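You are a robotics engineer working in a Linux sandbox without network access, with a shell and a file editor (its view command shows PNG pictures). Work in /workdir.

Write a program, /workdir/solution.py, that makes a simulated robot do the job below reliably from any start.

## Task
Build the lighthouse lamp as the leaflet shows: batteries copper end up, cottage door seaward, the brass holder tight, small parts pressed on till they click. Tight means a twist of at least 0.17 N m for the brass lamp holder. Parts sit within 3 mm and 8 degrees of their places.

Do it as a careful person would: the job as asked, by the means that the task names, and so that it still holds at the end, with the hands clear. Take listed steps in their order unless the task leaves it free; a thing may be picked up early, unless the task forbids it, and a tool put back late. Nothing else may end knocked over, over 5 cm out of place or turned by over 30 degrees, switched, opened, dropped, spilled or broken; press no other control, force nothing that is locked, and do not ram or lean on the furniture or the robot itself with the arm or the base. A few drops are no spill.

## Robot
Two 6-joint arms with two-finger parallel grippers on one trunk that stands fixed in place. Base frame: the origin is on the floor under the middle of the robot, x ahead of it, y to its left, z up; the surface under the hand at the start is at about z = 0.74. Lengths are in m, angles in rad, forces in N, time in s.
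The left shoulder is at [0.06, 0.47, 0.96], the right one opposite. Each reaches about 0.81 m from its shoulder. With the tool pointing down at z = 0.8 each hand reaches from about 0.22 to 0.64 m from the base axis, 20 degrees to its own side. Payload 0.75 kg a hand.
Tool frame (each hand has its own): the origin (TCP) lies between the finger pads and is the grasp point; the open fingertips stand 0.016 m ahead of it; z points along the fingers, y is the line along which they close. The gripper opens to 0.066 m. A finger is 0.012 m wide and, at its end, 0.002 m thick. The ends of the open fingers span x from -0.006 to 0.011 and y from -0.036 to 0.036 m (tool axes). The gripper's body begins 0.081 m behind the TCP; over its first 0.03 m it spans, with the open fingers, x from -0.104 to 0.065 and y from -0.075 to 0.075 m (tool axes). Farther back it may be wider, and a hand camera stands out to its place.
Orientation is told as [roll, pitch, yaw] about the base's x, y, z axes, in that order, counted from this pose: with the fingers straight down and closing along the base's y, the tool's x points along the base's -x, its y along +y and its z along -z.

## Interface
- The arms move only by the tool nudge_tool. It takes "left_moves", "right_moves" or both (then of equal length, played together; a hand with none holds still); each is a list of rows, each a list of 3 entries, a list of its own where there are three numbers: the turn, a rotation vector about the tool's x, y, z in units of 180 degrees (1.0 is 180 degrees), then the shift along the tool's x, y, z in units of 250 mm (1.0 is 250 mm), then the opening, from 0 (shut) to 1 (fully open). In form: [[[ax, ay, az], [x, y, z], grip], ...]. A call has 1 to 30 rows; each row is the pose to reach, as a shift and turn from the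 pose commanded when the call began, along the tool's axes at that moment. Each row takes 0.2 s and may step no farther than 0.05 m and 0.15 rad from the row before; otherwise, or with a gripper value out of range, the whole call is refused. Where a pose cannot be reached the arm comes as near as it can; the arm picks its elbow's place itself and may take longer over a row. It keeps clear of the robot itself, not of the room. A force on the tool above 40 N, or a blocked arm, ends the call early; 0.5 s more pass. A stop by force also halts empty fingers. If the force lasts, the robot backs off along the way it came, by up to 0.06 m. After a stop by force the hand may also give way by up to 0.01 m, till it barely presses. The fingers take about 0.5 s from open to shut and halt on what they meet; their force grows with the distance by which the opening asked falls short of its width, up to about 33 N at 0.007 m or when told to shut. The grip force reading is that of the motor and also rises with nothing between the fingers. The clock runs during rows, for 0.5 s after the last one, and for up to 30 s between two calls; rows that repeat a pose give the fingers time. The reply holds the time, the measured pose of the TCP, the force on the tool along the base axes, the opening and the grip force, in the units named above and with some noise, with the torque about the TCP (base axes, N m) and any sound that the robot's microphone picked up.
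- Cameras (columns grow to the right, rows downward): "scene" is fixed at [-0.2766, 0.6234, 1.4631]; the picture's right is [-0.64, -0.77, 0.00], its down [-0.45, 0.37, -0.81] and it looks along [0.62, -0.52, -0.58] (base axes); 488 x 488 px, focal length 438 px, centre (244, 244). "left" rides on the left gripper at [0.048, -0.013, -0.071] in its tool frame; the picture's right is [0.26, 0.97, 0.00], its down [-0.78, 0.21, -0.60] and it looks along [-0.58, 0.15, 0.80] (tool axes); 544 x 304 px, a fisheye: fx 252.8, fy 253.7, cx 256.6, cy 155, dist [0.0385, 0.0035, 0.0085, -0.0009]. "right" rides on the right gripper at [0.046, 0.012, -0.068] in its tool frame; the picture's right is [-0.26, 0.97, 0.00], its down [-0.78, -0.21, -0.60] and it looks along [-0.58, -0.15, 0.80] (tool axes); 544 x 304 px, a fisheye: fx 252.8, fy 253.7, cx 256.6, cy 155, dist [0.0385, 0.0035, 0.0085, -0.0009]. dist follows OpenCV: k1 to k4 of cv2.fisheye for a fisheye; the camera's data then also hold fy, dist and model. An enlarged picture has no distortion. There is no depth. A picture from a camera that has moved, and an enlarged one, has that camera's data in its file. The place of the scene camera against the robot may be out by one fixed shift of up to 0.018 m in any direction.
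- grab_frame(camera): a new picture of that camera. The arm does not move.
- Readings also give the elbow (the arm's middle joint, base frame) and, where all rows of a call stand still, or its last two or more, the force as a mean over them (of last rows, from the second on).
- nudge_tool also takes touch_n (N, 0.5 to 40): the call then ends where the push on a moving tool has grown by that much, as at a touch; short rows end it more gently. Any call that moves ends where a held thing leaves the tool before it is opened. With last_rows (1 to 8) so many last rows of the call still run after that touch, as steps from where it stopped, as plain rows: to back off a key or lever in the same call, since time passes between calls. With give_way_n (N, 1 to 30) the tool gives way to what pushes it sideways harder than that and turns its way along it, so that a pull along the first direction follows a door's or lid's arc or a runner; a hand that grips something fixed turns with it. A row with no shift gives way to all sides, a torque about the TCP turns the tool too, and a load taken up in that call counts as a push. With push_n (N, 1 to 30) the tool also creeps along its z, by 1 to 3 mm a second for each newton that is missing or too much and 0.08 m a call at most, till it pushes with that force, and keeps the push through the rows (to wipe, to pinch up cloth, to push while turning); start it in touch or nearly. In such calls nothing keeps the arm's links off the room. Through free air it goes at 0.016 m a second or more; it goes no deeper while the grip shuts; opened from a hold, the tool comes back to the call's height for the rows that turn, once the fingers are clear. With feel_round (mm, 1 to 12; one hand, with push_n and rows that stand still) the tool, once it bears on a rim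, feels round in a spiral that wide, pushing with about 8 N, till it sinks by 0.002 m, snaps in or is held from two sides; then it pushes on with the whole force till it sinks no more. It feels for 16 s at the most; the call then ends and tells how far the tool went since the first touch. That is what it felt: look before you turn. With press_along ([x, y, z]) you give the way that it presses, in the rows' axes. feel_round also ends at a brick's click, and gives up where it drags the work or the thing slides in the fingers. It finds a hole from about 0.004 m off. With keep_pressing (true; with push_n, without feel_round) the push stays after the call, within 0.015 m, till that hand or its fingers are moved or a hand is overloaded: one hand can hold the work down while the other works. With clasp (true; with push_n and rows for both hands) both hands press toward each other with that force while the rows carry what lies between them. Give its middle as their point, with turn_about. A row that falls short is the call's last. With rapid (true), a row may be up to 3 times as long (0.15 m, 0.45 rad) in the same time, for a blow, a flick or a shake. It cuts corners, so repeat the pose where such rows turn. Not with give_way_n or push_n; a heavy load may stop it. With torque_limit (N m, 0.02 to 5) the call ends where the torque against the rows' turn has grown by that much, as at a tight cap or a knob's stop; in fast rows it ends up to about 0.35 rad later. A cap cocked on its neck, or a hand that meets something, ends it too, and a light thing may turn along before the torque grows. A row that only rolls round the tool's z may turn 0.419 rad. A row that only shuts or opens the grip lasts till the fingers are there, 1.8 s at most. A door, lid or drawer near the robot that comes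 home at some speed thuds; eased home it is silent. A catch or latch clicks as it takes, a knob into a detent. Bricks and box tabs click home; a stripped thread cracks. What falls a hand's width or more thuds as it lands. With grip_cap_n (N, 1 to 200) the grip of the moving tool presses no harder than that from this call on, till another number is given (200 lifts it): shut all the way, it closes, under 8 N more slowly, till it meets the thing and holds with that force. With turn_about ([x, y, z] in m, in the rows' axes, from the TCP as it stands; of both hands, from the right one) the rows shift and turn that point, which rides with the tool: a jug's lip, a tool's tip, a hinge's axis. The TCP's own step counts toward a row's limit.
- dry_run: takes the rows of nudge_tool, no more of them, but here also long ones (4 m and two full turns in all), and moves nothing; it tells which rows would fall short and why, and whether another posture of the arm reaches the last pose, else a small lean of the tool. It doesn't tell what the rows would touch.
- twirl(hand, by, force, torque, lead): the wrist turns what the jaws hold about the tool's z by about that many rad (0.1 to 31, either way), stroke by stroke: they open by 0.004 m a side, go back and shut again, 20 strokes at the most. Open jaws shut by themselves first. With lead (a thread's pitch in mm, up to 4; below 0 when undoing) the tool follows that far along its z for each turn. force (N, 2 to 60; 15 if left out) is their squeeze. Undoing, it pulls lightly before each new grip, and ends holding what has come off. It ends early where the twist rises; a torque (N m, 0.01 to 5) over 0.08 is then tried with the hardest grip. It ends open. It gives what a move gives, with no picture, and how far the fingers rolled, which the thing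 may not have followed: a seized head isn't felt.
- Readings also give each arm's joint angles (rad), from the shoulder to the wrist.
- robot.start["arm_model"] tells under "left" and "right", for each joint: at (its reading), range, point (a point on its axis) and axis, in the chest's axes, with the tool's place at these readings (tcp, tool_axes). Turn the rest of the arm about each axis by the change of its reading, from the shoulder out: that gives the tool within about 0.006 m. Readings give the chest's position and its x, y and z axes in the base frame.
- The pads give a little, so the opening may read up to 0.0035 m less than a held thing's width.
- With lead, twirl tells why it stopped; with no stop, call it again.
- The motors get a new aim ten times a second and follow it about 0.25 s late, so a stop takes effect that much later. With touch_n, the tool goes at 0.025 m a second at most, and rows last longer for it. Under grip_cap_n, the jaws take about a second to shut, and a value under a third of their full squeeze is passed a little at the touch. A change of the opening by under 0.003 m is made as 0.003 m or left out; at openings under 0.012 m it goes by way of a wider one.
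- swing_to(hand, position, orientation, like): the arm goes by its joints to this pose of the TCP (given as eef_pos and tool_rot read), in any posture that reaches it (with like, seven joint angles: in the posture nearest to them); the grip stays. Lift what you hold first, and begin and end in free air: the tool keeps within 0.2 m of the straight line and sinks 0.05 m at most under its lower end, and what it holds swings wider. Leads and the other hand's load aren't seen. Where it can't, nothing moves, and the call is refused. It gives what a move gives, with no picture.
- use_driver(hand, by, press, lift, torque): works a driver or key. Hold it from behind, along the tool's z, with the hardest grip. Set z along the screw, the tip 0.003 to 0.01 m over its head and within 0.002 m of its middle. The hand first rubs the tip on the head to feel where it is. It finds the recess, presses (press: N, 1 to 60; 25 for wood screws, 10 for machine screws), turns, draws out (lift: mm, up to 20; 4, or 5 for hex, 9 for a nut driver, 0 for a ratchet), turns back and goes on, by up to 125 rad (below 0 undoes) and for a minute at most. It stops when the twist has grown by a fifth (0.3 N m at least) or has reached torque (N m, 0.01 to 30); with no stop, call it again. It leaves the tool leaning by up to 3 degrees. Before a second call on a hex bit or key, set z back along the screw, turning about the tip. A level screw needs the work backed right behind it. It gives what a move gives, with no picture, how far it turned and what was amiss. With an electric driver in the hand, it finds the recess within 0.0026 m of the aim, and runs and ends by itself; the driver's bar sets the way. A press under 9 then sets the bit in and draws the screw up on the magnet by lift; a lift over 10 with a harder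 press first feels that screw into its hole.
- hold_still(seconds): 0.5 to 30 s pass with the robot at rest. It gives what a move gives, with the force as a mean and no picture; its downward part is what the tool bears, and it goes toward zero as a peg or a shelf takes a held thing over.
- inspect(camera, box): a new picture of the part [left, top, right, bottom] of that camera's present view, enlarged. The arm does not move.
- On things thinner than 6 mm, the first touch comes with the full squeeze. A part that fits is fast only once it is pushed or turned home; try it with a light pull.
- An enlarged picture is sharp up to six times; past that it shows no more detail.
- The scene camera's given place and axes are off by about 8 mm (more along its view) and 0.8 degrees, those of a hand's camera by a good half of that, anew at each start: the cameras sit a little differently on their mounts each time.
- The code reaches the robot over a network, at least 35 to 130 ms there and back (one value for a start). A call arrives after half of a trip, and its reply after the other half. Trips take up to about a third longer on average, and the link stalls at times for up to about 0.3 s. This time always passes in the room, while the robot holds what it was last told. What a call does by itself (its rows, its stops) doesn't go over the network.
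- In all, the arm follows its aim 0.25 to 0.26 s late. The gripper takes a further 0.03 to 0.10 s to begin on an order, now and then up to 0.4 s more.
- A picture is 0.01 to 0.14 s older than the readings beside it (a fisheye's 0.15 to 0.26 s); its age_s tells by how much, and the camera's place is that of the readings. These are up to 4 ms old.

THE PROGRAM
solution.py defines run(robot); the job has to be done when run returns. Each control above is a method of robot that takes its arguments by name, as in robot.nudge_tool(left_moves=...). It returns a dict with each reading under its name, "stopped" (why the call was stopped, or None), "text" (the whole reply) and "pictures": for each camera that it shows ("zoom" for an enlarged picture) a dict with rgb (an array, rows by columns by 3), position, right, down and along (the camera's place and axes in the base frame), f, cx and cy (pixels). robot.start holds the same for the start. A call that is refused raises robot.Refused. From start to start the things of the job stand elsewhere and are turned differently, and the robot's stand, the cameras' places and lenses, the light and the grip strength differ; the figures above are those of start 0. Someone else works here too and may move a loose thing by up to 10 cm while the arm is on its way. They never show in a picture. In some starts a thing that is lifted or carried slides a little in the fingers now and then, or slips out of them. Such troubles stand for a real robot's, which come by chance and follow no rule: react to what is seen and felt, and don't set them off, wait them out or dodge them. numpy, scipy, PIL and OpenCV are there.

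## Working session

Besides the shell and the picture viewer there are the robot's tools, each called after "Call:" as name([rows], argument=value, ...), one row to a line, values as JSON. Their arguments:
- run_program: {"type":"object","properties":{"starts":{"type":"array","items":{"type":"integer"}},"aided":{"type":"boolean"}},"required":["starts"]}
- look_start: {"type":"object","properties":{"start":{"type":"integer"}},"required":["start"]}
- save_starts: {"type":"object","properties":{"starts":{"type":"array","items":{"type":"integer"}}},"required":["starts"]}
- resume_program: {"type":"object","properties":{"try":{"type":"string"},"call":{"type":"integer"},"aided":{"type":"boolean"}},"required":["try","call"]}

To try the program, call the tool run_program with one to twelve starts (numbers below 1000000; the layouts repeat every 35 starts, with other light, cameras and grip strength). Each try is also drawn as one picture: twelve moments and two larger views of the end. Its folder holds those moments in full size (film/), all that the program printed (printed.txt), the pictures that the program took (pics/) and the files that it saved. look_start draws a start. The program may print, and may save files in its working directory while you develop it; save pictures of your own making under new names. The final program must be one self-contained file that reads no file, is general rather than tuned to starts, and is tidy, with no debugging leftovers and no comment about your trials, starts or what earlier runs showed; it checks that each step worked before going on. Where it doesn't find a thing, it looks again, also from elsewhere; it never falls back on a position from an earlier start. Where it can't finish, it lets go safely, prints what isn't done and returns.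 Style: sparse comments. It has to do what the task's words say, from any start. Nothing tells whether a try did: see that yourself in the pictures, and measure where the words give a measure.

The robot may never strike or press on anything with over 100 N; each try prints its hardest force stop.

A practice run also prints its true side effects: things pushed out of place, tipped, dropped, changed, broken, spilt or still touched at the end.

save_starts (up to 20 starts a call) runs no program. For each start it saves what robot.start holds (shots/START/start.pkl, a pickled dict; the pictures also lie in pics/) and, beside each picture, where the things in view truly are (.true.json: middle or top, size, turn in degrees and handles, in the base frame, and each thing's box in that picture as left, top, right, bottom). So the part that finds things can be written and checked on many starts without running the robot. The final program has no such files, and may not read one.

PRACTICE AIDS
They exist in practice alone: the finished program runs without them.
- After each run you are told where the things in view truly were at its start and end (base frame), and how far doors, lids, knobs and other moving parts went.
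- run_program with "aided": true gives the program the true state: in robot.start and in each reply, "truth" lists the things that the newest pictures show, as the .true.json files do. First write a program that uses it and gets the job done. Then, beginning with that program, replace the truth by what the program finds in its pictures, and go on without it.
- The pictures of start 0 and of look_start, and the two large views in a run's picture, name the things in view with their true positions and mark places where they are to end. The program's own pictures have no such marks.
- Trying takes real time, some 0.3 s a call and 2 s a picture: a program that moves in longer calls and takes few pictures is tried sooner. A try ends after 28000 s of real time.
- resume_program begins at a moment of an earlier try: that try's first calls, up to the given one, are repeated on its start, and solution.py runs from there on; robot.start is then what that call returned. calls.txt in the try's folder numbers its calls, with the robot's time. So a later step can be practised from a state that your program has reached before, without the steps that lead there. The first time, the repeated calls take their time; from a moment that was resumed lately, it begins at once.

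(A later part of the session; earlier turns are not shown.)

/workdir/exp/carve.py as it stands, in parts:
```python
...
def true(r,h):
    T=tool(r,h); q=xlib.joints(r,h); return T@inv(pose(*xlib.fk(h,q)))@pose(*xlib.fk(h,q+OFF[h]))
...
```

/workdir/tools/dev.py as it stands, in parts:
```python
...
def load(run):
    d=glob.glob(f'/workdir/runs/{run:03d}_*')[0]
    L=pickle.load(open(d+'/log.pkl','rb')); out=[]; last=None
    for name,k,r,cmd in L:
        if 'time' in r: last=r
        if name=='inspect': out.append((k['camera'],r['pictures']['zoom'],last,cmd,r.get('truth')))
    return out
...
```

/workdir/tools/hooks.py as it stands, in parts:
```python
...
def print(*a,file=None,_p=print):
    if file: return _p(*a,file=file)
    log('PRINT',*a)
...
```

```bash
cd /workdir && cat src/a_geo.py src/e_arm.py; cat tools/hooks.py tools/live.py tools/main.py tools/off.py exp/why2.py
```

```text
"""Builds the lighthouse lamp of the leaflet with two soft arms, guided by their hand cameras."""
import functools
import itertools
import math
import re

import cv2
import numpy as np
from scipy.optimize import least_squares
from scipy.spatial.transform import Rotation
from scipy.stats import theilslopes

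TABLE = 0.74
UP = np.array([0.0, 0.0, 1.0])
DOWN_TOOL = np.diag([-1.0, 1.0, -1.0])
MM = 0.001


class Trouble(Exception):
    """A step that did not work out and may be tried again."""


# ---------------------------------------------------------------- geometry

def norm(v):
    return float(np.linalg.norm(v))


def unit(v):
    return np.asarray(v, float) / max(norm(v), 1e-12)


def wrap(a):
    return (a + math.pi) % (2 * math.pi) - math.pi


def rot(v):
    return cv2.Rodrigues(np.asarray(v, float))[0]


def rotvec(R):
    return Rotation.from_matrix(R).as_rotvec()


def rot_about(axis, a):
    R, i, j = np.zeros(np.shape(a) + (3, 3)), (axis + 1) % 3, (axis + 2) % 3
    R[..., axis, axis] = 1
    R[..., i, i] = R[..., j, j] = np.cos(a)
    R[..., j, i], R[..., i, j] = np.sin(a), -np.sin(a)
    return R


def rot_y(a):
    return rot_about(1, a)


def rot_z(a):
    return rot_about(2, a)


def angle(a, b):
    return math.acos(np.clip(unit(a) @ unit(b), -1, 1))


def turn_onto(a, b):
    """The shortest turn that takes direction a to direction b."""
    return rot(unit(np.cross(a, b)) * angle(a, b))


def pose(p=(0, 0, 0), R=np.eye(3)):
    T = np.zeros(np.broadcast_shapes(np.shape(p)[:-1], np.shape(R)[:-2]) + (4, 4))
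    T[..., :3, 3], T[..., :3, :3], T[..., 3, 3] = p, R, 1
    return T


def spin(a):
    return pose(R=rot_z(a))


def inv(T):
    R = np.swapaxes(T[..., :3, :3], -1, -2)
    return pose(-(R @ T[..., :3, 3:])[..., 0], R)


def apply(T, P):
    return np.asarray(P, float) @ T[:3, :3].T + T[:3, 3]


def shifted(T, d):
    return pose(T[..., :3, 3] + d, T[..., :3, :3])


def moved(T, step):
    """T shifted by step[:3] and turned about its own origin by step[3:]."""
    return pose(T[:3, 3] + step[:3], rot(step[3:]) @ rot(rotvec(T[:3, :3])))


def gap(A, B):
    """The step that takes pose B to pose A."""
    return np.concatenate([A[:3, 3] - B[:3, 3], rotvec(A[:3, :3] @ B[:3, :3].T)])


def between(A, B, count):
    return np.array([moved(B, gap(A, B) * k / count) for k in reversed(range(count))])


def yaw_of(T):
    return math.atan2(T[1, 0], T[0, 0])


# ---------------------------------------------------------------- arms

OPEN = 0.066
LOW = np.array([-2.4, -1.72, 0.42, -2.1, 0.2, -2.9])
HIGH = np.array([2.4, 1.15, 2.95, 2.1, 2.1, 2.9])
SAG = np.array([0, 2.75, 2.35, 5, 5, 0]) * 1e-3
PLAY = np.array([2.2, 3.6, 2.9, 2.2, 2.8, 2.5]) * 1e-3
DEAD_BAND = np.array([1.2, 2.0, 3.0, 2.5, 2.5, 2.5]) * 1e-3
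STIFFNESS = np.array([150.0, 300, 320, 45, 100, 9])


def read_pose(reply, hand):
    return pose(reply[hand + "_eef_pos"], Rotation.from_euler("xyz", reply[hand + "_tool_rot"]).as_matrix() @ DOWN_TOOL)


class Arm:
    """One arm. Poses are true ones: the motors' readings with the joints' offsets put right."""

    def __init__(self, robot, hand, sounds):
        self.robot, self.hand, self.side = robot, hand, 1 if hand == "left" else -1
        self.shoulder = np.array([0.06, 0.47 * self.side, 0.96])
        self.offsets, self.bias, self.way = np.zeros(6), np.zeros(6), np.zeros(6)
        self.reply, self.opening, self.sounds = robot.start, OPEN, sounds
        self.held = self.hold = self.wood = None
        self.command, self.synced = read_pose(robot.start, hand), False
        self.told_mount = inv(self.command) @ camera_pose(robot.start["pictures"][hand])
        self.lens, self.mount = robot.start["pictures"][hand], self.told_mount

    def links(self, q):
        upper = rot_z(q[..., 0]) @ rot_y(q[..., 1])
        fore = upper @ rot_y(q[..., 2])
        R = fore @ rot_z(q[..., 3]) @ rot_y(q[..., 4]) @ rot_z(q[..., 5])
        elbow = self.shoulder + upper @ (0.06, 0, 0.3)
        wrist = elbow + 0.3 * fore[..., 2]
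        return elbow, wrist, pose(wrist + 0.1997 * R[..., 2], R)

    def forward(self, q):
        return self.links(q)[2]

    def inverse(self, T):
        """Joint angles for tool poses; a pose out of reach gives a stretched elbow."""
        w = T[..., :3, 3] - 0.1997 * T[..., :3, 2] - self.shoulder
        a, b, kink = math.hypot(0.06, 0.3), 0.3, math.atan2(0.06, 0.3)
        d = np.linalg.norm(w, axis=-1)
        q0 = np.arctan2(w[..., 1], w[..., 0])
        q1 = np.arccos(w[..., 2] / d) - np.arccos(np.clip((a * a + d * d - b * b) / (2 * a * d), -1, 1)) - kink
        q2 = math.pi - np.arccos(np.clip((a * a + b * b - d * d) / (2 * a * b), -1, 1)) + kink
        M = rot_y(-q1 - q2) @ rot_z(-q0) @ T[..., :3, :3]
        return np.stack([q0, q1, q2, np.arctan2(M[..., 1, 2], M[..., 0, 2]), np.arccos(np.clip(M[..., 2, 2], -1, 1)),
                         np.arctan2(M[..., 2, 1], -M[..., 2, 0])], -1)

    def room(self, q):
        """How far the joints are from their nearest limit."""
        return np.minimum(q - self.offsets - LOW, HIGH - q + self.offsets).min(-1)

    def off_body(self, q, points):
        """How far points of the hand keep from the robot's stand, as the robot itself reckons it."""
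        T = self.forward(q - self.offsets)
        if T[..., 0, 3].min(initial=1) > 0.38:
            return 1.0
        x, y, z = np.moveaxis(T[..., :3, :3] @ points.T + T[..., :3, 3:], -2, 0)
        column = np.maximum(np.hypot(x - self.shoulder[0], y - self.shoulder[1]) - 0.118, z - 1.03)
        return np.minimum(np.maximum(x - 0.191, z - 0.84), column).min(-1)

    def tucked(self, q):
        """The arm drawn in and up, facing the same way."""
        return np.array([q[0], -0.35, 1.95, *q[3:]])

    def jacobian(self, q):
        return np.array([gap(self.forward(q + 1e-5 * e), self.forward(q)) for e in np.eye(6)]).T / 1e-5

    @property
    def joints(self):
        return self.inverse(read_pose(self.reply, self.hand)) + self.offsets

    @property
    def tool(self):
        return self.forward(self.joints)

    @property
    def width(self):
        return self.reply[self.hand + "_gripper_width"]

    @property
    def force(self):
        return np.array(self.reply.get(self.hand + "_mean force", self.reply[self.hand + "_force"]))

    def lead(self, q, way):
        """How far the command has to be ahead of joints that move this way, for weight and friction."""
        elbow, wrist, T = self.links(q)
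        forearm = unit(wrist - elbow)
        across = np.array([-math.sin(q[0]), math.cos(q[0]), 0])
        hand = np.cross(0.71 * T[:3, 2], -UP)
        lower = hand + np.cross(12.4 * (wrist - elbow), -UP)
        whole = lower + np.cross(21.2 * (elbow - self.shoulder), -UP)
        weight = np.array([0, whole @ across, lower @ across, hand @ forearm, hand @ unit(np.cross(forearm, T[:3, 2])), 0])
        return way * (PLAY + 0.48 * SAG * np.abs(weight)) - SAG * weight

    def call(self, name, **options):
        try:
            reply = getattr(self.robot, name)(**options)
        except self.robot.Refused as refusal:
            raise Trouble(f"the {self.hand} arm refused a move: {refusal}") from None
        self.sounds.extend(re.findall("[a-z]+", " ".join(re.findall("heard:(.*)", reply["text"]))))
        if name != "inspect":
            self.reply = reply
        return reply

    def send(self, commands, **options):
        """Plays commanded poses, with rows put in where they are too far apart."""
        rows = []
        for A, B in zip([self.command, *commands], commands):
            step = gap(B, A)
            rows += list(between(A, B, max(1, math.ceil(norm(step[:3]) / 0.048), math.ceil(norm(step[3:]) / 0.145))))
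        for k in range(0, len(rows), 30):
            steps = [inv(self.command) @ T for T in rows[k:k + 30]]
            moves = [[(rotvec(T[:3, :3]) / math.pi).tolist(), (T[:3, 3] / 0.25).tolist(), self.opening / OPEN] for T in steps]
            self.call("nudge_tool", **{self.hand + "_moves": moves}, **options)
            self.command = rows[k:k + 30][-1]
            if self.reply["stopped"] or "out of reach" in self.reply["text"]:
                self.lose_command()
                return False
        return True

    def lose_command(self):
        self.synced = False
        self.command = self.forward(self.joints - self.offsets + self.lead(self.joints, 0))

    def sync(self):
        """Makes the commanded pose known again; for free air only."""
        if not self.synced:
            self.command = self.forward(self.joints - self.offsets + self.lead(self.joints, 0))
            turn = Rotation.from_matrix(self.command[:3, :3] @ DOWN_TOOL).as_euler("xyz")
            self.call("swing_to", hand=self.hand, position=self.command[:3, 3].tolist(), orientation=turn.tolist(),
                      like=list(self.reply[self.hand + "_joint angles"]))
            self.synced, self.bias = not self.reply["stopped"], np.zeros(6)

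    def give(self, q, force):
        """How far the joints yield to a force downward."""
        return -force * self.jacobian(q)[2] / STIFFNESS

    def follow(self, path, learn=True, force=0.0):
        """Runs through joint angles, one row each, with the command leading by what the joints will trail."""
        last, push = self.joints, self.give(path[-1], force)
        commands, far = [], np.abs(path[-1] - last).max() > 0.3
        for q in path + push:
            self.way = np.where(np.abs(q - last) > DEAD_BAND, np.sign(q - last), self.way)
            commands.append(self.forward(q - self.offsets + self.lead(q, self.way) + self.bias * (not far)))
            last = np.where((q - last) * self.way > 0, q, last)
        if not self.send(commands + commands[-1:] * 3) or norm(gap(self.tool, self.forward(path[-1]))[:3]) > 0.03:
            self.lose_command()
            raise Trouble(f"the {self.hand} arm was held up")
        if learn and not force:
            self.bias = self.bias * (not far) + (0.6 if far else 0.35) * np.clip(path[-1] - self.joints, -0.012, 0.012)

    def line(self, T, step=0.02, learn=True, force=0.0):
        """Moves straight to T, by so much a row."""
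        change = gap(T, self.tool)
        count = max(1, math.ceil(norm(change[:3]) / step), math.ceil(norm(change[3:]) / 0.13))
        path = self.inverse(between(self.tool, T, count))
        if self.room(path).min() < -0.14 or np.abs(np.diff(path, axis=0, prepend=[self.joints])).max() > 0.7:
            raise Trouble(f"the {self.hand} arm cannot reach")
        self.follow(path, learn, force)

    def settle(self, T, tries=3):
        for _ in range(tries):
            if norm((self.tool - T)[:3, 3] * (1, 1, 0.6)) < 0.001:
                break
            self.line(T)

    def sink(self, T, radius):
        """Goes down to T with a light push, while the wrist takes the tool round in small circles."""
        t = np.linspace(0, 1, 19)[1:]
        path = self.inverse(shifted(T, np.outer(np.maximum(1 - 2.5 * t, 0), UP) * (self.tool[2, 3] - T[2, 3])))
        circles = np.c_[np.cos(16 * t), np.sin(16 * t), 0 * t] * radius * np.minimum(4 * np.minimum(t, 1 - t), 1)[:, None]
        path[:, 3:] += circles @ np.linalg.inv(self.jacobian(path[-1])[[0, 1, 5], 3:]).T
        self.follow(path, force=1.5)

    def press(self, T, force):
        """Leans on what the tool touches at T."""
        q = self.inverse(T)
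        push = self.give(q, force)
        self.way = np.clip(push / PLAY, -1, 1)
        command = self.forward(q - self.offsets + self.lead(q, self.way) + push)
        return self.send([*between(self.command, command, 3), command, command])

    def swing(self, start, goal):
        """The joint angles on the way from start to goal, about a row apart."""
        ends = self.forward(np.linspace(start, goal, 9))
        shift = np.linalg.norm(np.diff(ends[:, :3, 3], axis=0), axis=1).max()
        turn = np.linalg.norm(np.diff(ends[:, :3, :3], axis=0), axis=(1, 2)).max() / math.sqrt(2)
        return np.linspace(start, goal, math.ceil(8 * max(shift / 0.042, turn / 0.13) + 1e-6) + 1)[1:]

    def fingers(self, opening, **options):
        self.opening = min(max(opening, 0.0), OPEN)
        self.send([self.command] * 2, **options)

    def look(self, target=None, radius=1.0):
        """An enlarged picture round a point, or a wide one, with the camera's true pose."""
        centre, half = np.array([256.0, 140.0]), 140.0
        if target is not None:
            v = apply(inv(self.tool @ self.mount), target)
            off = angle(v, UP)
            centre = np.array([self.lens["cx"], self.lens["cy"]]) + self.lens["f"] * off * (1 + 0.04 * off * off) * unit(v[:2])
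            half = np.clip(self.lens["f"] * radius / norm(v), 42, 140)
        centre = np.clip(centre, 10, (534, 294))
        box = np.clip([*(centre - half), *(centre + half)], 0, (544, 304, 544, 304))
        picture = self.call("inspect", camera=self.hand, box=box.tolist())["pictures"]["zoom"]
        view = View(picture)
        view.arm, view.width, view.read = self, self.width, self.inverse(view.T @ inv(self.told_mount))
        return self.aim(view)

    def aim(self, view):
        view.tool = self.forward(view.read + self.offsets)
        view.T, view.blockers = view.tool @ self.mount, [(finger_mesh(view.width), view.tool)]
        return view


def _dev(A,B,R=np.eye(3)):
    g=gap(A,B); return f"{mm(R.T@g[:3])} {np.degrees(R.T@g[3:]).round(1).tolist()}"
def _lean(T): return round(math.degrees(math.atan2(-T[2,0],-T[2,2])))
_plan=plan
def plan(arms,heights,thing,*a,**k):
    t=time.time(); r=_plan(arms,heights,thing,*a,**k)
    log('PLAN',thing.kind.name,mm(thing.middle,0),round(math.degrees(thing.tilt)),r[0].hand,'lean',_lean(r[1]),'halt',None if r[2] is None else (mm(r[2].T[:2,3],0),round(math.degrees(angle(r[2].T[:3,2],UP)))),f'{time.time()-t:.1f}s'); return r
def _refit(r,pre,s,v,th): log('  refit',th.kind.name,r,round(th.quality,2),_dev(th.T,pre)); keep(v,'refit '+th.kind.name,[(th.mesh,th.T)])
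watch(Hands,'refit',_refit,lambda s,v,th:th.T)
def _hold(r,pre,s,a):
    v,f=r; log('  hold',round(f.score,2),f.count,'w',mm(a.width),_dev(a.hold@pose(a.held.kind.grip),pre@pose(a.held.kind.grip)),'at',mm(apply(a.hold,a.held.kind.grip)),'lean',_lean(v.tool)); keep(v,'hold '+a.held.kind.name,[(a.held.mesh,f.T)],prior=v.tool@pre,base=s.base)
watch(Hands,'check_hold',_hold,lambda s,a:a.hold)
def _line(r,pre,a,T,*x,**k):
    if a.held: log('    line z',mm(T[2,3]-TABLE),'err',_dev(a.tool@a.hold,T@a.hold),a.force.round().tolist())
watch(Arm,'line',_line)
watch(Arm,'press',lambda r,pre,a,T,f,*x,**k:log('    press',f,*x,'z',mm(T[2,3]-TABLE),'err',_dev(a.tool,T),a.force.round().tolist(),'w',mm(a.width)))
def _ins(r,pre,s,a,seat):
    v,f=r; th=s.built[seat]; log('  SEATED',seat.kind.name,round(f.score,2),_dev(f.T,alike(th.kind,s.base@seat.T,f.T)),a.sounds); keep(v,'seated '+th.kind.name,[(th.mesh,f.T)],base=s.base)
watch(Builder,'leave',lambda r,pre,s,a,seat,rise:_ins(r,pre,s,a,seat))
def _track(r,pre,s,v,*a): log('  base',round(r.score,2),r.count,_dev(r.T,pre)); a[0]>.002 and keep(v,'site',[(BASE,s.base)]+[(t.mesh,t.T) for t in s.built.values()],base=s.base)
watch(Builder,'track_base',_track,lambda s,*a:s.base)
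watch(Builder,'enter',lambda r,pre,s,a,seat,tool,k:log('  ENTER',k,r,_dev(a.tool@a.hold,tool@a.hold),a.force.round().tolist()))
watch(Builder,'push_home',lambda r,pre,s,a,seat,tool:log('  HOME',r,mm(a.held.T[2,3]-s.goal(seat)[2,3]),a.sounds))
watch(Arm,'sink',lambda r,pre,a,T,rad:log('    sink z',mm(T[2,3]-TABLE),'err',_dev(a.tool@a.hold,T@a.hold),a.force.round().tolist()))
watch(Hands,'seek',lambda r,pre,s,k:log('  SOUGHT',k.name,[(mm(t.middle,0),round(math.degrees(t.tilt)),round(t.quality,2)) for t in s.loose if t.kind is k]))
def print(*a,file=None,_p=print):
    if file: return _p(*a,file=file)
    log('PRINT',*a)
watch(Hands,'tell_ends',lambda r,pre,s,th:log('  ends',r))
def _stock(s,views):
    for k,v in enumerate(views): keep(v,f'survey{k:02d}',base=s.base)
watch(Room,'take_stock',before=_stock)
def _send(r,pre,a,*x,**k):
    with open('moves.pkl','ab') as f: pickle.dump((REC[0].n,a.hand,a.inverse(a.command),a.joints-a.offsets,pre,a.way.copy(),bool(a.held),a.force),f)
watch(Arm,'send',_send,lambda a,*x,**k:a.joints-a.offsets)

watch(Builder,'stance_over',lambda r,pre,s,th,*a:log('  OVER',r[0].hand,r[1][2,:3].round(2)))

watch(Builder,'twist',lambda r,pre,s,a,*x:log('  TWIST',np.round(r,2),'w',mm(a.width),a.reply[a.hand+'_finger_force'],a.sounds))
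watch(Builder,'locate',lambda r,pre,s,a,seat:log('  locate',mm(s.built[seat].T[:3,3]-(s.base@seat.T)[:3,3])))
watch(Builder,'stroke_on',lambda r,pre,s,th:log('  STROKE',r[0].hand,_lean(r[1]),round(math.degrees(r[2]))))

def _surveyed(r,pre,job):
    log('base',mm(job.base[:2,3]),yaw_of(job.base),[mm(a.offsets) for a in job.arms])
    log('FOUND',len(job.loose),' '.join(f"{th.kind.name}:{th.quality:.2f}" for th in job.loose),[(MESHES[id(m)],mm(T[:2,3],0),round(yaw_of(T),2)) for m,T in job.fixed])
    cv2.imwrite('map.png',np.dstack([np.clip((job.heights().map-TABLE)*3000,0,255)]*2+[job.bare*90]).astype(np.uint8).transpose(1,0,2)[::-1,::-1])
    checkpoint(job)
watch(Room,'survey',_surveyed)
watch(Builder,'fill',lambda r,pre,job,seat:checkpoint(job,seat.kind.name))
"""sources as one namespace + logging, for experiments"""
import glob, pickle, sys, time, os, types, functools
for _f in sorted(glob.glob('/workdir/src/*.py')): exec(compile(open(_f).read(),_f,'exec'))
np.set_printoptions(suppress=True,precision=4,linewidth=200)
class Rec:
    """passes calls on and counts them"""
    def __init__(s,robot): s.r=robot; s.start=robot.start; s.Refused=robot.Refused; s.n=0; s.last=robot.start
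    def __getattr__(s,n):
        if n.startswith('__'): raise AttributeError(n)
        def f(**k):
            s.n+=1; r=getattr(s.r,n)(**k)
            if 'time' in r:
                s.last=r
                extra=[l for l in r['text'].split('\n') if not l.startswith(('time','left_','right_','chest','left joints','right joints')) and 'joints allow' not in l and not l.startswith('stops so far')]
                extra=[l for l in extra if 'stops so far' not in l]
                if extra or r['stopped']: log('   REPLY',n,r['stopped'],' | '.join(extra)[:400])
            return r
        return f
REC=[None]; LOG=[None]
def log(*a):
    if LOG[0] is None: LOG[0]=open('log.txt','w',buffering=1)
    print(REC[0].n if REC[0] else 0,*a,file=LOG[0])
def pack(v,**k):
    return dict(png=cv2.imencode('.png',v.rgb)[1],f=v.f,c=v.c,hand=v.arm.hand,width=v.width,read=v.read,T=v.T,**k)
def mm(v,n=1): return np.round(np.asarray(v)*1e3,n).tolist()
MESHES={id(k.mesh):k.name for k in KINDS.values()}; MESHES[id(BASE)]='BASE'; MESHES[id(LEAFLET)]='LEAFLET'
class Saver(pickle.Pickler):
    def persistent_id(s,o):
        if isinstance(o,Rec): return ('robot',)
        if isinstance(o,Kind): return ('kind',o.name)
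        if isinstance(o,Seat): return ('seat',SEATS.index(o))
        if isinstance(o,Mesh) and id(o) in MESHES: return ('mesh',MESHES[id(o)])
        if isinstance(o,(Heights,View)): return ('none',)
class Loader(pickle.Unpickler):
    def find_class(s,m,n): return globals()[n] if m=='live' else super().find_class(m,n)
    def persistent_load(s,p):
        return {'robot':lambda:REC[0],'kind':lambda:KINDS[p[1]],'seat':lambda:SEATS[p[1]],'none':lambda:None,'mesh':lambda:KINDS[p[1]].mesh if p[1] in KINDS else globals()[p[1]]}[p[0]]()
def checkpoint(job,label=''):
    r=job.arms[0].call('hold_still',seconds=.5); os.makedirs('ck',exist_ok=True); c,job.cached=job.cached,None
    with open(f"ck/{r['time']:.1f}_{r['left_eef_pos'][0]:.3f}_{r['right_eef_pos'][0]:.3f}.pkl",'wb') as f: Saver(f).dump((job,REC[0].n))
    job.cached=c; log('CHECKPOINT',len(job.built),label,'t',r['time'])
def restore(start):
    fs=glob.glob('/workdir/runs/*/ck/*.pkl')
    def d(f):
        t,a,b=map(float,os.path.basename(f)[:-4].split('_')); return (round(abs(t-start['time'])/2+abs(a-start['left_eef_pos'][0])*300+abs(b-start['right_eef_pos'][0])*300,1),-os.path.getmtime(f))
    f=min(fs,key=d); job,n=Loader(open(f,'rb')).load(); REC[0].n=n; job.__dict__.setdefault('lost',None); job.__dict__.setdefault('sweeps',0); job.sounds=job.arms[1].sounds=job.arms[0].sounds; log('RESTORED',f,d(f)[0]); return job
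def keep(view,tag,things=(),**k):
    os.makedirs('views',exist_ok=True)
    pickle.dump(pack(view,tag=tag,tool=view.tool,things=[(MESHES[id(m)],T) for m,T in things],blockers=[(MESHES[id(m)],T) for m,T in view.blockers if id(m) in MESHES],wood=view.arm.wood,**k),open(f"views/{REC[0].n:04d}_{tag.replace(' ','')}.pkl",'wb'))
def watch(cls,name,after=None,before=None):
    f=getattr(cls,name)
    @functools.wraps(f)
    def g(*a,**k):
        pre=before(*a,**k) if before else None
        try: r=f(*a,**k)
        except Trouble as e: log('  TROUBLE in',name,':',e); raise
        if after: after(r,pre,*a,**k)
        return r
    setattr(cls,name,g)
if os.path.exists('/workdir/tools/hooks.py'): exec(compile(open('/workdir/tools/hooks.py').read(),'hooks.py','exec'))
import os
os.environ['OMP_NUM_THREADS']=os.environ['OPENBLAS_NUM_THREADS']='1'
import sys; sys.path.insert(0,'/workdir/tools')
from live import *
import traceback, resource
cv2.setNumThreads(1)
def run(robot):
    REC[0]=rb=Rec(robot); t=time.time()
    try:
        job=restore(robot.start) if robot.start['time']>1 else Builder(rb)
        undone=job.build()
        job.persist(4,job.withdraw)
        log('END',[s.kind.name for s in undone],round(time.time()-t),'s real',round(time.process_time()),'s cpu',resource.getrusage(0).ru_maxrss//1024,'MB')
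    except Exception: log(traceback.format_exc()[-1200:])
import sys; sys.path.insert(0,'/workdir/tools')
from live import *
import live
REC[0]=Rec.__new__(Rec); REC[0].n=0; LOG[0]=open('/dev/null','w')
def ckpt(run,k=-1):
    fs=sorted(glob.glob(f'/workdir/runs/{run}*/ck/*.pkl'),key=lambda f:float(os.path.basename(f).split('_')[0]))
    return Loader(open(fs[k],'rb')).load()[0]
def why(job,th,H=None,most=8):
    kind=th.kind; holds=holds_of(kind); H=H or job.heights(th); rows=[]
    for k,arm in enumerate(job.arms):
        tools=(spins_of(kind,th.T)@inv(holds)[:,None]).reshape(-1,4,4); tools=tools[tools[:,2,2]<-0.2]
        q=arm.inverse(np.stack([tools,tools@BACK_OFF,shifted(tools,UP*0.025)])); room=arm.room(q).min(0); ok=room>-0.1
        if not ok.any(): continue
        tools,q,room=tools[ok],q[:,ok],room[ok]
        f=H.round_hand(arm,q[0],finger_points(gape(kind))); b=H.round_arm(arm,q[:2]).min(0)
        bad=np.maximum(.02-room,0)*.1+np.maximum(.001-f,0)+np.maximum(.004-b,0)
        rows+=[(bad[i],arm.hand,live._lean(tools[i]),round(math.degrees(math.atan2(tools[i][1,2],tools[i][0,2]))),round(float(room[i]),2),round(float(f[i])*1e3,1),round(float(b[i])*1e3,1)) for i in range(len(tools))]
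    for r in sorted(rows)[:most]: print('    ',r[1:])
def topview(job,name,th=None):
    im=np.dstack([np.clip((job.heights().map-TABLE)*3000,0,255)]*2+[job.bare*90]).astype(np.uint8)
    for t in job.loose: cv2.circle(im,tuple(int(v) for v in cell(t.middle)),3,(0,0,255) if t is th else (0,200,0),-1)
    return np.ascontiguousarray(im.transpose(1,0,2)[::-1,::-1][50:420,80:820])
import sys; sys.path.insert(0,'/workdir/tools')
from off import *
ims=[]
for s,name in ((0,'buoy'),(1,'bulb'),(2,'chimney'),(3,'battery'),(7,'battery'),(8,'boat')):
    job=ckpt(f'038_start{s}'); seat=[x for x in SEATS if x.kind.name==name and x not in job.built][0]
    for th in [t for t in job.loose if t.kind.name==name][:1]:
        a=pick_up(job.arms,job.heights(th),th); g=job.goal(seat); H=job.heights(th)
        b=Stop(job.arms,H,th.kind,g,holds_of(th.kind),slack(th.kind),rise_over(H,th.kind,g),False)
        print(s,name,mm(th.middle,0),round(math.degrees(th.tilt)),'axis',th.T[:3,2].round(2),th.T[:3,0].round(2),'pick',np.isfinite(a.costs).sum(1),'goal',np.isfinite(b.costs).sum(1),'base',mm(job.base[:2,3],0))
        why(job,th,most=4); im=topview(job,name,th); cv2.putText(im,f'{s} {name}',(5,15),0,.5,(255,255,255)); ims.append(im)
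cv2.imwrite('/workdir/v/g.png',np.vstack([np.hstack(ims[i:i+2]) for i in (0,2,4)]))
```

```bash
cd /workdir && cat src/b_mesh.py src/d_view.py; sed -i 's/^import live$/import live, builtins\nprint=builtins.print/' tools/off.py; python3 exp/why2.py
```

```text
# ---------------------------------------------------------------- meshes

class Mesh:
    """Closed shells made of rings of points, and lines painted on them."""

    def __init__(self):
        self.V, self.F, self.paint = np.zeros((0, 3)), np.zeros((0, 3), int), np.zeros(0, str)
        self.lines, self.rough = np.zeros((0, 3, 3)), 0.00015

    def loft(self, rings, paints):
        """Rings run anticlockwise seen from +z and follow the outside upward."""
        n, first = len(rings[0]), len(self.V)
        paints = [paints] * len(rings) if isinstance(paints, str) else paints
        self.V = np.vstack([self.V, *rings])
        i, j = np.arange(n), (np.arange(n) + 1) % n
        for k in range(len(rings) - 1):
            a, b = first + k * n, first + (k + 1) * n
            self.F = np.vstack([self.F, np.c_[a + i, a + j, b + j], np.c_[a + i, b + j, b + i]])
            self.paint = np.r_[self.paint, np.full(2 * n, paints[k])]
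        return self

    def lathe(self, profile, paints, at=(0, 0), n=32):
        """The profile is r, z, r, z, ... in mm."""
        t = np.arange(n) * 2 * math.pi / n
        return self.loft([np.c_[at[0] + r * np.cos(t), at[1] + r * np.sin(t), np.full(n, z)] * MM
                          for r, z in np.reshape(profile, (-1, 2))], paints)

    def block(self, profile, paints, at=(0, 0)):
        """The profile is half length, half width, z, ... in mm."""
        return self.loft([np.array([[at[0] + a * i, at[1] + b * j, z] for i, j in ((1, -1), (1, 1), (-1, 1), (-1, -1))]) * MM
                          for a, b, z in np.reshape(profile, (-1, 3))], paints)

    def line(self, points, normal=UP):
        P = np.asarray(points, float) * MM
        self.lines = np.vstack([self.lines, np.stack([P[:-1], P[1:], np.broadcast_to(normal, P[1:].shape)], 1)])
        return self

    def done(self, crease=0.6):
        self.V, index = np.unique(np.round(self.V, 6) + 0.0, axis=0, return_inverse=True)
        F = index.ravel()[self.F]
        N = np.cross(self.V[F[:, 1]] - self.V[F[:, 0]], self.V[F[:, 2]] - self.V[F[:, 0]])
        keep = np.linalg.norm(N, axis=1) > 1e-12
        self.F, self.paint = F[keep], self.paint[keep]
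        self.N = N[keep] / np.linalg.norm(N[keep], axis=1)[:, None]
        owner = {(int(f[k]), int(f[(k + 1) % 3])): i for i, f in enumerate(self.F) for k in range(3)}
        E = np.array([(a, b, i, owner[b, a]) for (a, b), i in owner.items() if a < b and (b, a) in owner])
        bend = np.sum(self.N[E[:, 2]] * self.N[E[:, 3]], axis=1)
        painted = self.paint[E[:, 2]] != self.paint[E[:, 3]]
        keep = (bend < 0.99999) | painted
        self.E, self.sharp = E[keep], ((bend < math.cos(crease)) | painted)[keep]
        return self.measured()

    @staticmethod
    def joined(solids):
        mesh = Mesh()
        mesh.E, mesh.N, mesh.sharp = np.zeros((0, 4), int), np.zeros((0, 3)), np.zeros(0, bool)
        for part, T in solids:
            mesh.E = np.vstack([mesh.E, part.E + np.repeat([len(mesh.V), len(mesh.F)], 2)])
            mesh.F, mesh.V = np.vstack([mesh.F, part.F + len(mesh.V)]), np.vstack([mesh.V, apply(T, part.V)])
            mesh.N, mesh.sharp, mesh.paint = np.vstack([mesh.N, part.N @ T[:3, :3].T]), np.r_[mesh.sharp, part.sharp], np.r_[mesh.paint, part.paint]
            mesh.lines = np.vstack([mesh.lines, part.lines @ T[:3, :3].T + np.outer((1, 1, 0), T[:3, 3])])
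        return mesh.measured()

    def measured(self):
        self.middle = (self.V.min(0) + self.V.max(0)) / 2
        self.radius = np.linalg.norm(self.V - self.middle, axis=1).max()
        return self

    def facing(self, eye):
        return np.sum(self.N * (eye - self.V[self.F[:, 0]]), axis=1) > 0

    def edges(self, eye):
        """Ends of the edges that show from the eye, with 1 for outlines and paint and less for creases."""
        front = self.facing(eye)
        a, b = front[self.E[:, 2]], front[self.E[:, 3]]
        keep = (a != b) | (a & self.sharp)
        E = self.E[keep]
        weight = np.where((a != b)[keep] | (self.paint[E[:, 2]] != self.paint[E[:, 3]]), 1.0, 0.4)
        L = self.lines[np.sum(self.lines[:, 2] * (eye - self.lines[:, 0]), axis=1) > 0]
        return (np.vstack([self.V[E[:, 0]], L[:, 0]]), np.vstack([self.V[E[:, 1]], L[:, 1]]),
                np.concatenate([weight, np.ones(len(L))]))

    def cast(self, eye, rays):
        """For each ray the multiple of it at which it first meets the mesh, and that face."""
        depth, face = np.full(len(rays), np.inf), np.zeros(len(rays), int)
        to = self.middle - eye
        near = np.flatnonzero(np.linalg.norm(np.cross(rays, to), axis=1) < self.radius * np.linalg.norm(rays, axis=1))
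        front = np.flatnonzero(self.facing(eye))
        if len(near) and len(front):
            a, b, c = (self.V[self.F[front, k]] - eye for k in range(3))
            D = rays[near]
            i, j = np.nonzero((D @ np.cross(a, b).T <= 0) & (D @ np.cross(b, c).T <= 0) & (D @ np.cross(c, a).T <= 0))
            N = self.N[front[j]]
            t = np.sum(N * a[j], axis=1) / np.minimum(np.sum(N * D[i], axis=1), -1e-12)
            order = np.argsort(-t)
            depth[near[i[order]]], face[near[i[order]]] = t[order], front[j[order]]
        return depth, face


# ---------------------------------------------------------------- pictures

# Against the table's colour: redness, blueness and log brightness, then their spreads.
PAINTS = {
    "white": (-0.10, 0.28, 0.30, 0.035, 0.07, 0.28), "cream": (-0.07, -0.06, 0.35, 0.035, 0.12, 0.15),
    "slate": (-0.19, 0.50, -0.13, 0.035, 0.07, 0.17), "black": (-0.12, 0.45, -1.00, 0.08, 0.22, 0.22),
    "glass": (-0.04, -0.10, -0.45, 0.04, 0.14, 0.30), "hole": (0.00, 0.00, -0.90, 0.06, 0.16, 0.20),
    "red": (0.85, 0.14, -0.50, 0.16, 0.16, 0.22), "copper": (0.31, -0.32, -0.40, 0.09, 0.17, 0.22),
    "brass": (0.00, -0.55, -0.40, 0.07, 0.22, 0.27), "yellow": (0.02, -0.75, -0.15, 0.05, 0.20, 0.20),
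    "navy": (-0.22, 1.00, -0.55, 0.11, 0.18, 0.17), "blue": (-0.42, 1.00, -0.30, 0.09, 0.16, 0.20),
    "land": (-0.30, -0.10, -0.12, 0.035, 0.07, 0.17), "sea": (-0.38, 0.66, 0.12, 0.035, 0.06, 0.15)}


def likeness(colours, mean, spread):
    distance = sum(np.square((colour - m) / s) for colour, m, s in zip(colours, mean, spread))
    return -3 * np.log(1 + distance / 4) - np.log(spread[0] * spread[1] * spread[2], dtype=np.float32)


class View:
    """An undistorted picture with the camera's pose T, and the things that may hide others."""

    def __init__(self, picture, T=None):
        self.rgb, self.f = picture["rgb"], picture["f"]
        self.c = np.array([picture["cx"], picture["cy"]]) - 0.5
        self.T, self.blockers = camera_pose(picture) if T is None else T, []

    def tones(self):
        smooth = cv2.GaussianBlur(self.rgb.astype(np.float32), (0, 0), 0.8)
        return cv2.transform(smooth, np.float32([[0.33, 0.34, 0.33], [1, -1, 0], [0.5, 0.5, -1]]))

    def shed(self):
        """Drops the large layers, which can be worked out again."""
        for layer in ("tones", "evidence"):
            vars(self).pop(layer, None)

    def weigh_colours(self):
        """For each paint, how much likelier it is than the table at each pixel; nothing where the fingers are."""
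        r, g, b = (c / float(wood) for c, wood in zip(cv2.split(cv2.GaussianBlur(self.rgb.astype(np.float32), (0, 0), 0.8)), self.arm.wood))
        level = (r + g + b) / 3 + 0.25
        w = np.log(level / 1.25)
        colours, shade = ((r - g) / level + 0.085 * w, (b - g) / level - 0.27 * w, w), np.clip(-w, 0, 0.7)
        table = likeness(colours, (0.008, -0.01, 0), (0.02 + 0.03 * shade, 0.05 + 0.12 * shade, 0.22))
        self.evidence = {name: np.clip(likeness(colours, v[:3], v[3:]) - table, -4, 14) for name, v in PAINTS.items()}
        beaten = np.maximum(functools.reduce(np.maximum, self.evidence.values()) - 5, 0)
        for name, evidence in self.evidence.items():
            self.evidence[name] = np.clip((evidence - beaten) / 3, -1, 1)
        self.evidence["any"], self.free = np.zeros_like(w), np.ones(w.shape, np.uint8)
        self.bare = (np.abs(colours[0]) < 0.075) & (np.abs(colours[1]) < 0.17) & (np.abs(w) < 0.45)
        self.white = self.evidence["white"] > 0.3
        self.ignore(self.blockers)

    def ignore(self, things, margin=2):
        self.free &= 1 - cv2.dilate(self.mask(things), np.ones((2 * margin + 1,) * 2))
        for evidence in vars(self).get("evidence", {}).values():
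            evidence *= self.free

    def mask(self, things):
        image = np.zeros(self.rgb.shape[:2], np.uint8)
        for mesh, T in things:
            corners = np.clip(self.pixel(apply(T, mesh.V)), -9000, 9000).round().astype(np.int32)
            for face in corners[mesh.F[mesh.facing(apply(inv(T), self.T[:3, 3]))]]:
                cv2.fillConvexPoly(image, face, 1)
        return image

    def render(self, mesh, T, across=20):
        """A grid of pixels on the mesh, their paints, and the area that each stands for."""
        u = self.pixel(apply(T, mesh.V))
        low, size = u.min(0), np.ptp(u, axis=0)
        step = max(1.0, math.sqrt(size.prod()) / across)
        grid = low + step * (np.mgrid[:size[0] / step, :size[1] / step].reshape(2, -1).T + 0.5)
        depth, face = mesh.cast(apply(inv(T), self.T[:3, 3]), self.ray(grid) @ T[:3, :3])
        return grid[depth < 9], mesh.paint[face[depth < 9]], step * step

    def support(self, u, paint):
        """The evidence for these paints at these pixels, which may be stacked along a first axis."""
        u, out = np.reshape(u, (-1, len(paint), 2)).astype(np.float32), 0
        for name in np.unique(paint):
            out += cv2.remap(self.evidence[name], u[:, paint == name], None, cv2.INTER_NEAREST).sum(1)
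        return out

    def pixel(self, P):
        v = apply(inv(self.T), P)
        return self.c + self.f * v[..., :2] / np.maximum(v[..., 2:], 1e-3)

    def ray(self, u):
        d = (np.asarray(u, float) - self.c) / self.f
        return np.concatenate([d, np.ones(d.shape[:-1] + (1,))], -1) @ self.T[:3, :3].T

    def on_level(self, u, z):
        d = self.ray(u)
        return self.T[:3, 3] + d * (z - self.T[2, 3]) / np.minimum(d[..., 2:], -1e-3)

    def inside(self, u, margin=3):
        return np.all((u > margin) & (u < np.array(self.rgb.shape[1::-1]) - 1 - margin), axis=-1)

    def hidden(self, P, things, slack=0.0008):
        eye, out = self.T[:3, 3], np.zeros(len(P), bool)
        for mesh, T in things:
            rays = (P - eye) @ T[:3, :3]
            out |= mesh.cast(apply(inv(T), eye), rays)[0] < 1 - slack / np.linalg.norm(rays, axis=1)
        return out

    def outline(self, mesh, T, count=400):
        """Points, directions and weights along the mesh's visible edges, in its own frame."""
        A, B, weight = mesh.edges(apply(inv(T), self.T[:3, 3]))
        length = np.minimum(np.linalg.norm(self.pixel(apply(T, A)) - self.pixel(apply(T, B)), axis=1), 1500)
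        ends = np.cumsum(length)
        at = np.arange(1, ends[-1], max(2.5, ends[-1] / (2.5 * count)))
        k = np.searchsorted(ends, at)
        P = B[k] + (A[k] - B[k]) * ((ends[k] - at) / length[k])[:, None]
        keep = np.flatnonzero(self.inside(self.pixel(apply(T, P))))
        keep = keep[~self.hidden(apply(T, P[keep]), [(mesh, T)] + self.blockers)]
        return P[keep], (B - A)[k[keep]], weight[k[keep]]

    def sample(self, image, u):
        u = u.astype(np.float32)
        return cv2.remap(image, u[..., 0], u[..., 1], cv2.INTER_LINEAR, borderMode=cv2.BORDER_REPLICATE)

    def find_edges(self, u, n, reach):
        """Offsets and strengths of the four clearest edges along each normal."""
        s = np.arange(-int(reach) - 3, int(reach) + 4)
        along = n[:, ::-1] * (1, -1)
        line = sum(self.sample(self.tones, (u + k * along)[:, None] + s[None, :, None] * n[:, None]) for k in (-1.5, 0, 1.5))
        g = np.linalg.norm(line[:, 2:] - line[:, :-2], axis=2) / 3
        a, b, c = g[:, :-2], g[:, 1:-1], g[:, 2:]
        height = np.where((b > a) & (b >= c), b, 0) / (line[:, 2:-2, 0] / 3 + 25)
        offset = s[2:-2] + 0.5 * (a - c) / np.minimum(a - 2 * b + c, -1e-6)
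        best = np.argsort(-height, axis=1)[:, :4]
        return np.take_along_axis(offset, best, 1), np.take_along_axis(height, best, 1)

    def edge_rows(self, mesh, T, reach, count=400):
        """Linear equations for a step of T from the edges found near the outline."""
        P, D, weight = self.outline(mesh, T, count)
        if len(P) < 8:
            return np.zeros((0, 6)), np.zeros((0, 4)), np.zeros((0, 4)), np.zeros(0)
        W = apply(T, P)
        u = self.pixel(W)
        t = self.pixel(apply(T, P + D * 1e-3)) - u
        n = t[:, ::-1] * (1, -1) / np.maximum(np.linalg.norm(t, axis=1), 1e-12)[:, None]
        offset, height = self.find_edges(u, n, reach)
        v = apply(inv(self.T), W)
        g = (np.c_[n, -np.sum(n * v[:, :2], axis=1) / v[:, 2]] * (self.f / v[:, 2:])) @ self.T[:3, :3].T
        return np.c_[g, np.cross(W - T[:3, 3], g)], offset, height, weight


def camera_pose(picture):
    u, _, v = np.linalg.svd(np.array([picture["right"], picture["down"], picture["along"]], float).T)
    return pose(picture["position"], u @ v)


class Fit:
    """A pose fitted to a picture's edges; score is the share of the outline that lies on an edge."""

    def __init__(self, view, mesh, T, spread, reaches=(12, 6, 3), start=None, axes=None, count=400):
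        B = np.kron(np.eye(2), np.eye(3) if axes is None else axes)
        prior = B @ np.diag(1 / np.square(spread)) @ B.T
        self.T, self.score, self.count, self.info = T if start is None else start, 0.0, 0, np.zeros((6, 6))
        fine = max(0.7, 0.5 * mesh.rough * view.f / norm(apply(T, mesh.middle) - view.T[:3, 3]))
        for reach in np.maximum(reaches, 3 * fine):
            J, offset, height, weight = view.edge_rows(mesh, self.T, reach, count)
            if not len(J):
                self.score = 0.0
                return
            trust = np.clip(height / 0.04 - 0.4, 0, 1) * np.sqrt(height / np.maximum(height.max(1), 1e-6)[:, None])
            step, off = np.zeros(6), gap(self.T, T)
            for sigma in np.maximum(reach * np.array([0.6, 0.45, 0.33, 0.25, 0.2, 0.2]), fine):
                like = trust * np.exp(-0.5 * ((offset - (J @ step)[:, None]) / sigma) ** 2)
                total = like.sum(1)
                aim = (like * offset).sum(1) / np.maximum(total, 1e-9)
                w = weight * total / (total + 0.15) / (sigma ** 2 * max(1.0, len(J) / 150))
                self.info = (J.T * w) @ J
                step = np.linalg.solve(self.info + prior, (J.T * w) @ aim - prior @ off)
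            self.T = moved(self.T, step)
            hit = ((np.abs(offset - (J @ step)[:, None]) < 2.2 * fine) & (trust > 0.3)).any(1)
            self.score, self.count = float(hit @ weight / weight.sum()), int(hit.sum())


0 buoy [562.0, -46.0, 748.0] 90 axis [-0.01 -1.   -0.01] [-0.    0.01 -1.  ] pick [0 0] goal [11 11] base [408.0, -2.0]
     ('right', 45, 89, -0.02, 2.0, 7.0)
     ('right', 53, 89, -0.03, 2.0, 4.4)
     ('right', -38, 89, -0.03, 2.1, 7.0)
     ('right', 45, 89, -0.03, -0.1, 7.0)
1 bulb [539.0, -11.0, 746.0] 90 axis [-0.96  0.29 -0.  ] [ 0. -0. -1.] pick [0 0] goal [57  7] base [414.0, 148.0]
     ('left', 30, -17, -0.03, 0.2, 3.0)
     ('left', 30, -17, -0.05, -2.4, 6.1)
     ('left', 30, -17, -0.06, -5.4, 3.1)
     ('left', 38, -17, 0.05, -0.1, -12.3)
2 chimney [644.0, -234.0, 747.0] 90 axis [ 0.16 -0.99  0.  ] [ 0. -0. -1.] pick [0 0] goal [24 42] base [459.0, -47.0]
3 battery [754.0, -241.0, 765.0] 0 axis [-0. -0.  1.] [1.   0.08 0.  ] pick [0 0] goal [ 0 42] base [511.0, -1.0]
     ('right', 60, 5, 0.02, 20.0, 7.0)
     ('right', 60, 35, 0.01, 20.0, 7.0)
     ('right', 60, 5, 0.0, 20.0, 5.5)
     ('right', 53, 5, 0.0, 20.0, 13.0)
7 battery [646.0, -54.0, 764.0] 0 axis [-0.01  0.    1.  ] [ 1.   -0.04  0.01] pick [0 5] goal [50 30] base [460.0, 97.0]
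     ('right', 45, 27, 0.02, 9.3, 20.0)
     ('right', 45, 27, 0.04, 11.4, 20.0)
     ('right', 45, 37, 0.03, 9.3, 20.0)
     ('right', 45, 37, 0.05, 11.4, 20.0)
8 boat [585.0, -67.0, 751.0] 1 axis [-0.02 -0.    1.  ] [-0.15  0.99 -0.  ] pick [0 0] goal [21 48] base [467.0, -1.0]
```

```bash
cd /workdir && python3 - <<'E'
import pickle, json, glob
s=pickle.load(open('shots/0/start.pkl','rb'))
for j in s['arm_model']['right']['joints'] if 'joints' in s['arm_model']['right'] else s['arm_model']['right']: print(j)
print(glob.glob('shots/0/*')+glob.glob('shots/0/pics/*'))
t=json.load(open(glob.glob('shots/0/pics/*scene*.true.json')[0]))
print(type(t), len(t)); print(json.dumps(t)[:1500])
E
cat exp/reach.py | head -30
```

```text
at
range
point
axis
slides
tcp
tool_axes
['shots/0/start.pkl', 'shots/0/pics', 'shots/0/pics/000_scene.png', 'shots/0/pics/000_left.json', 'shots/0/pics/000_left.png', 'shots/0/pics/000_scene.json', 'shots/0/pics/000_scene.true.json', 'shots/0/pics/000_right.true.json', 'shots/0/pics/000_right.png', 'shots/0/pics/000_left.true.json', 'shots/0/pics/000_right.json']
<class 'dict'> 2
{"time_s": 0.0, "things": [{"name": "tower ring", "centre": [0.523, 0.375, 0.754], "size": [0.059, 0.059, 0.028], "yaw": -83.0, "tilt": 0, "foot_top_z": [0.74, 0.768], "box": [100, 287, 125, 310]}, {"name": "tower ring", "centre": [0.283, 0.185, 0.754], "size": [0.055, 0.055, 0.028], "yaw": 31.0, "tilt": 0, "foot_top_z": [0.74, 0.768], "box": [225, 304, 249, 328]}, {"name": "tower ring", "centre": [0.354, 0.348, 0.754], "size": [0.051, 0.051, 0.028], "yaw": 92.0, "tilt": 0, "foot_top_z": [0.74, 0.768]}, {"name": "tower ring", "centre": [0.501, 0.158, 0.754], "size": [0.047, 0.047, 0.028], "yaw": -146.0, "tilt": 0, "foot_top_z": [0.74, 0.768], "box": [184, 257, 202, 274]},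 {"name": "tower ring", "centre": [0.236, 0.086, 0.754], "size": [0.043, 0.043, 0.028], "yaw": -160.0, "tilt": 0, "foot_top_z": [0.74, 0.768], "box": [274, 298, 290, 312]}, {"name": "night light battery", "centre": [0.607, -0.371, 0.765], "size": [0.014, 0.014, 0.05], "yaw": 108.0, "tilt": 0, "foot_top_z": [0.74, 0.79], "box": [302, 181, 306, 192]}, {"name": "night light battery", "centre": [0.328, -0.273, 0.765], "size": [0.014, 0.014, 0.05], "yaw": -161.0, "tilt": 0, "foot_top_z": [0.74, 0.79], "box": [347, 221, 355, 238]}, {"name": "night light battery", "centre": [0.52, 0.044, 0.765], "size": [0.014, 0.014, 0.05], "yaw": -2.0, "tilt": 0, "foot_top_z": [0.74, 0.79], "box": [220, 233, 225, 250]}, {"name": "lighthouse gallery", "centre": [0.493, 0.46, 0.749], "size": [0.056, 0.056, 0.019], "yaw": 179.0, "til
import sys; sys.path.insert(0,'/workdir/tools')
from live import *
class RB:
    start=pickle.load(open('/workdir/shots/5/start.pkl','rb'))
REC[0]=Rec.__new__(Rec); REC[0].n=0
job,n=Loader(open(sorted(glob.glob('/workdir/runs/030*/ck/*.pkl'),key=os.path.getmtime)[-1],'rb')).load()
print(len(job.built),job.base[:3,3],yaw_of(job.base))
seat=SEATS[14]; kind=seat.kind; holds=holds_of(kind)
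base0=job.base.copy()
for rod in [None,(0.45,0.1),(0.48,0.03),(0.51,0.03),(0.53,0.0),(0.55,0)]:
    if rod: 
        g=job.goal(seat); job.shift_base(shifted(job.base,np.r_[np.array(rod)-g[:2,3],0])); job.loose=[]
    g=job.goal(seat)
    for S in (60,80,100,120):
        STROKE=S
        import live; live.STROKE=S
        st=Stop(job.arms,job.heights(),kind,g,holds,slack(kind),0.025,False)
        k,h=np.unravel_index(st.costs.argmin(),st.costs.shape)
        T=st.tools[k,h]
        print(g[:2,3],round(norm((g[:3,3]-job.arms[k].shoulder)[:2]),3),S,k,st.costs.min().round(2),'lean',live._lean(T),'depth',mm(apply(holds[h],kind.grip)),job.arms[k].inverse(T).round(2))
```

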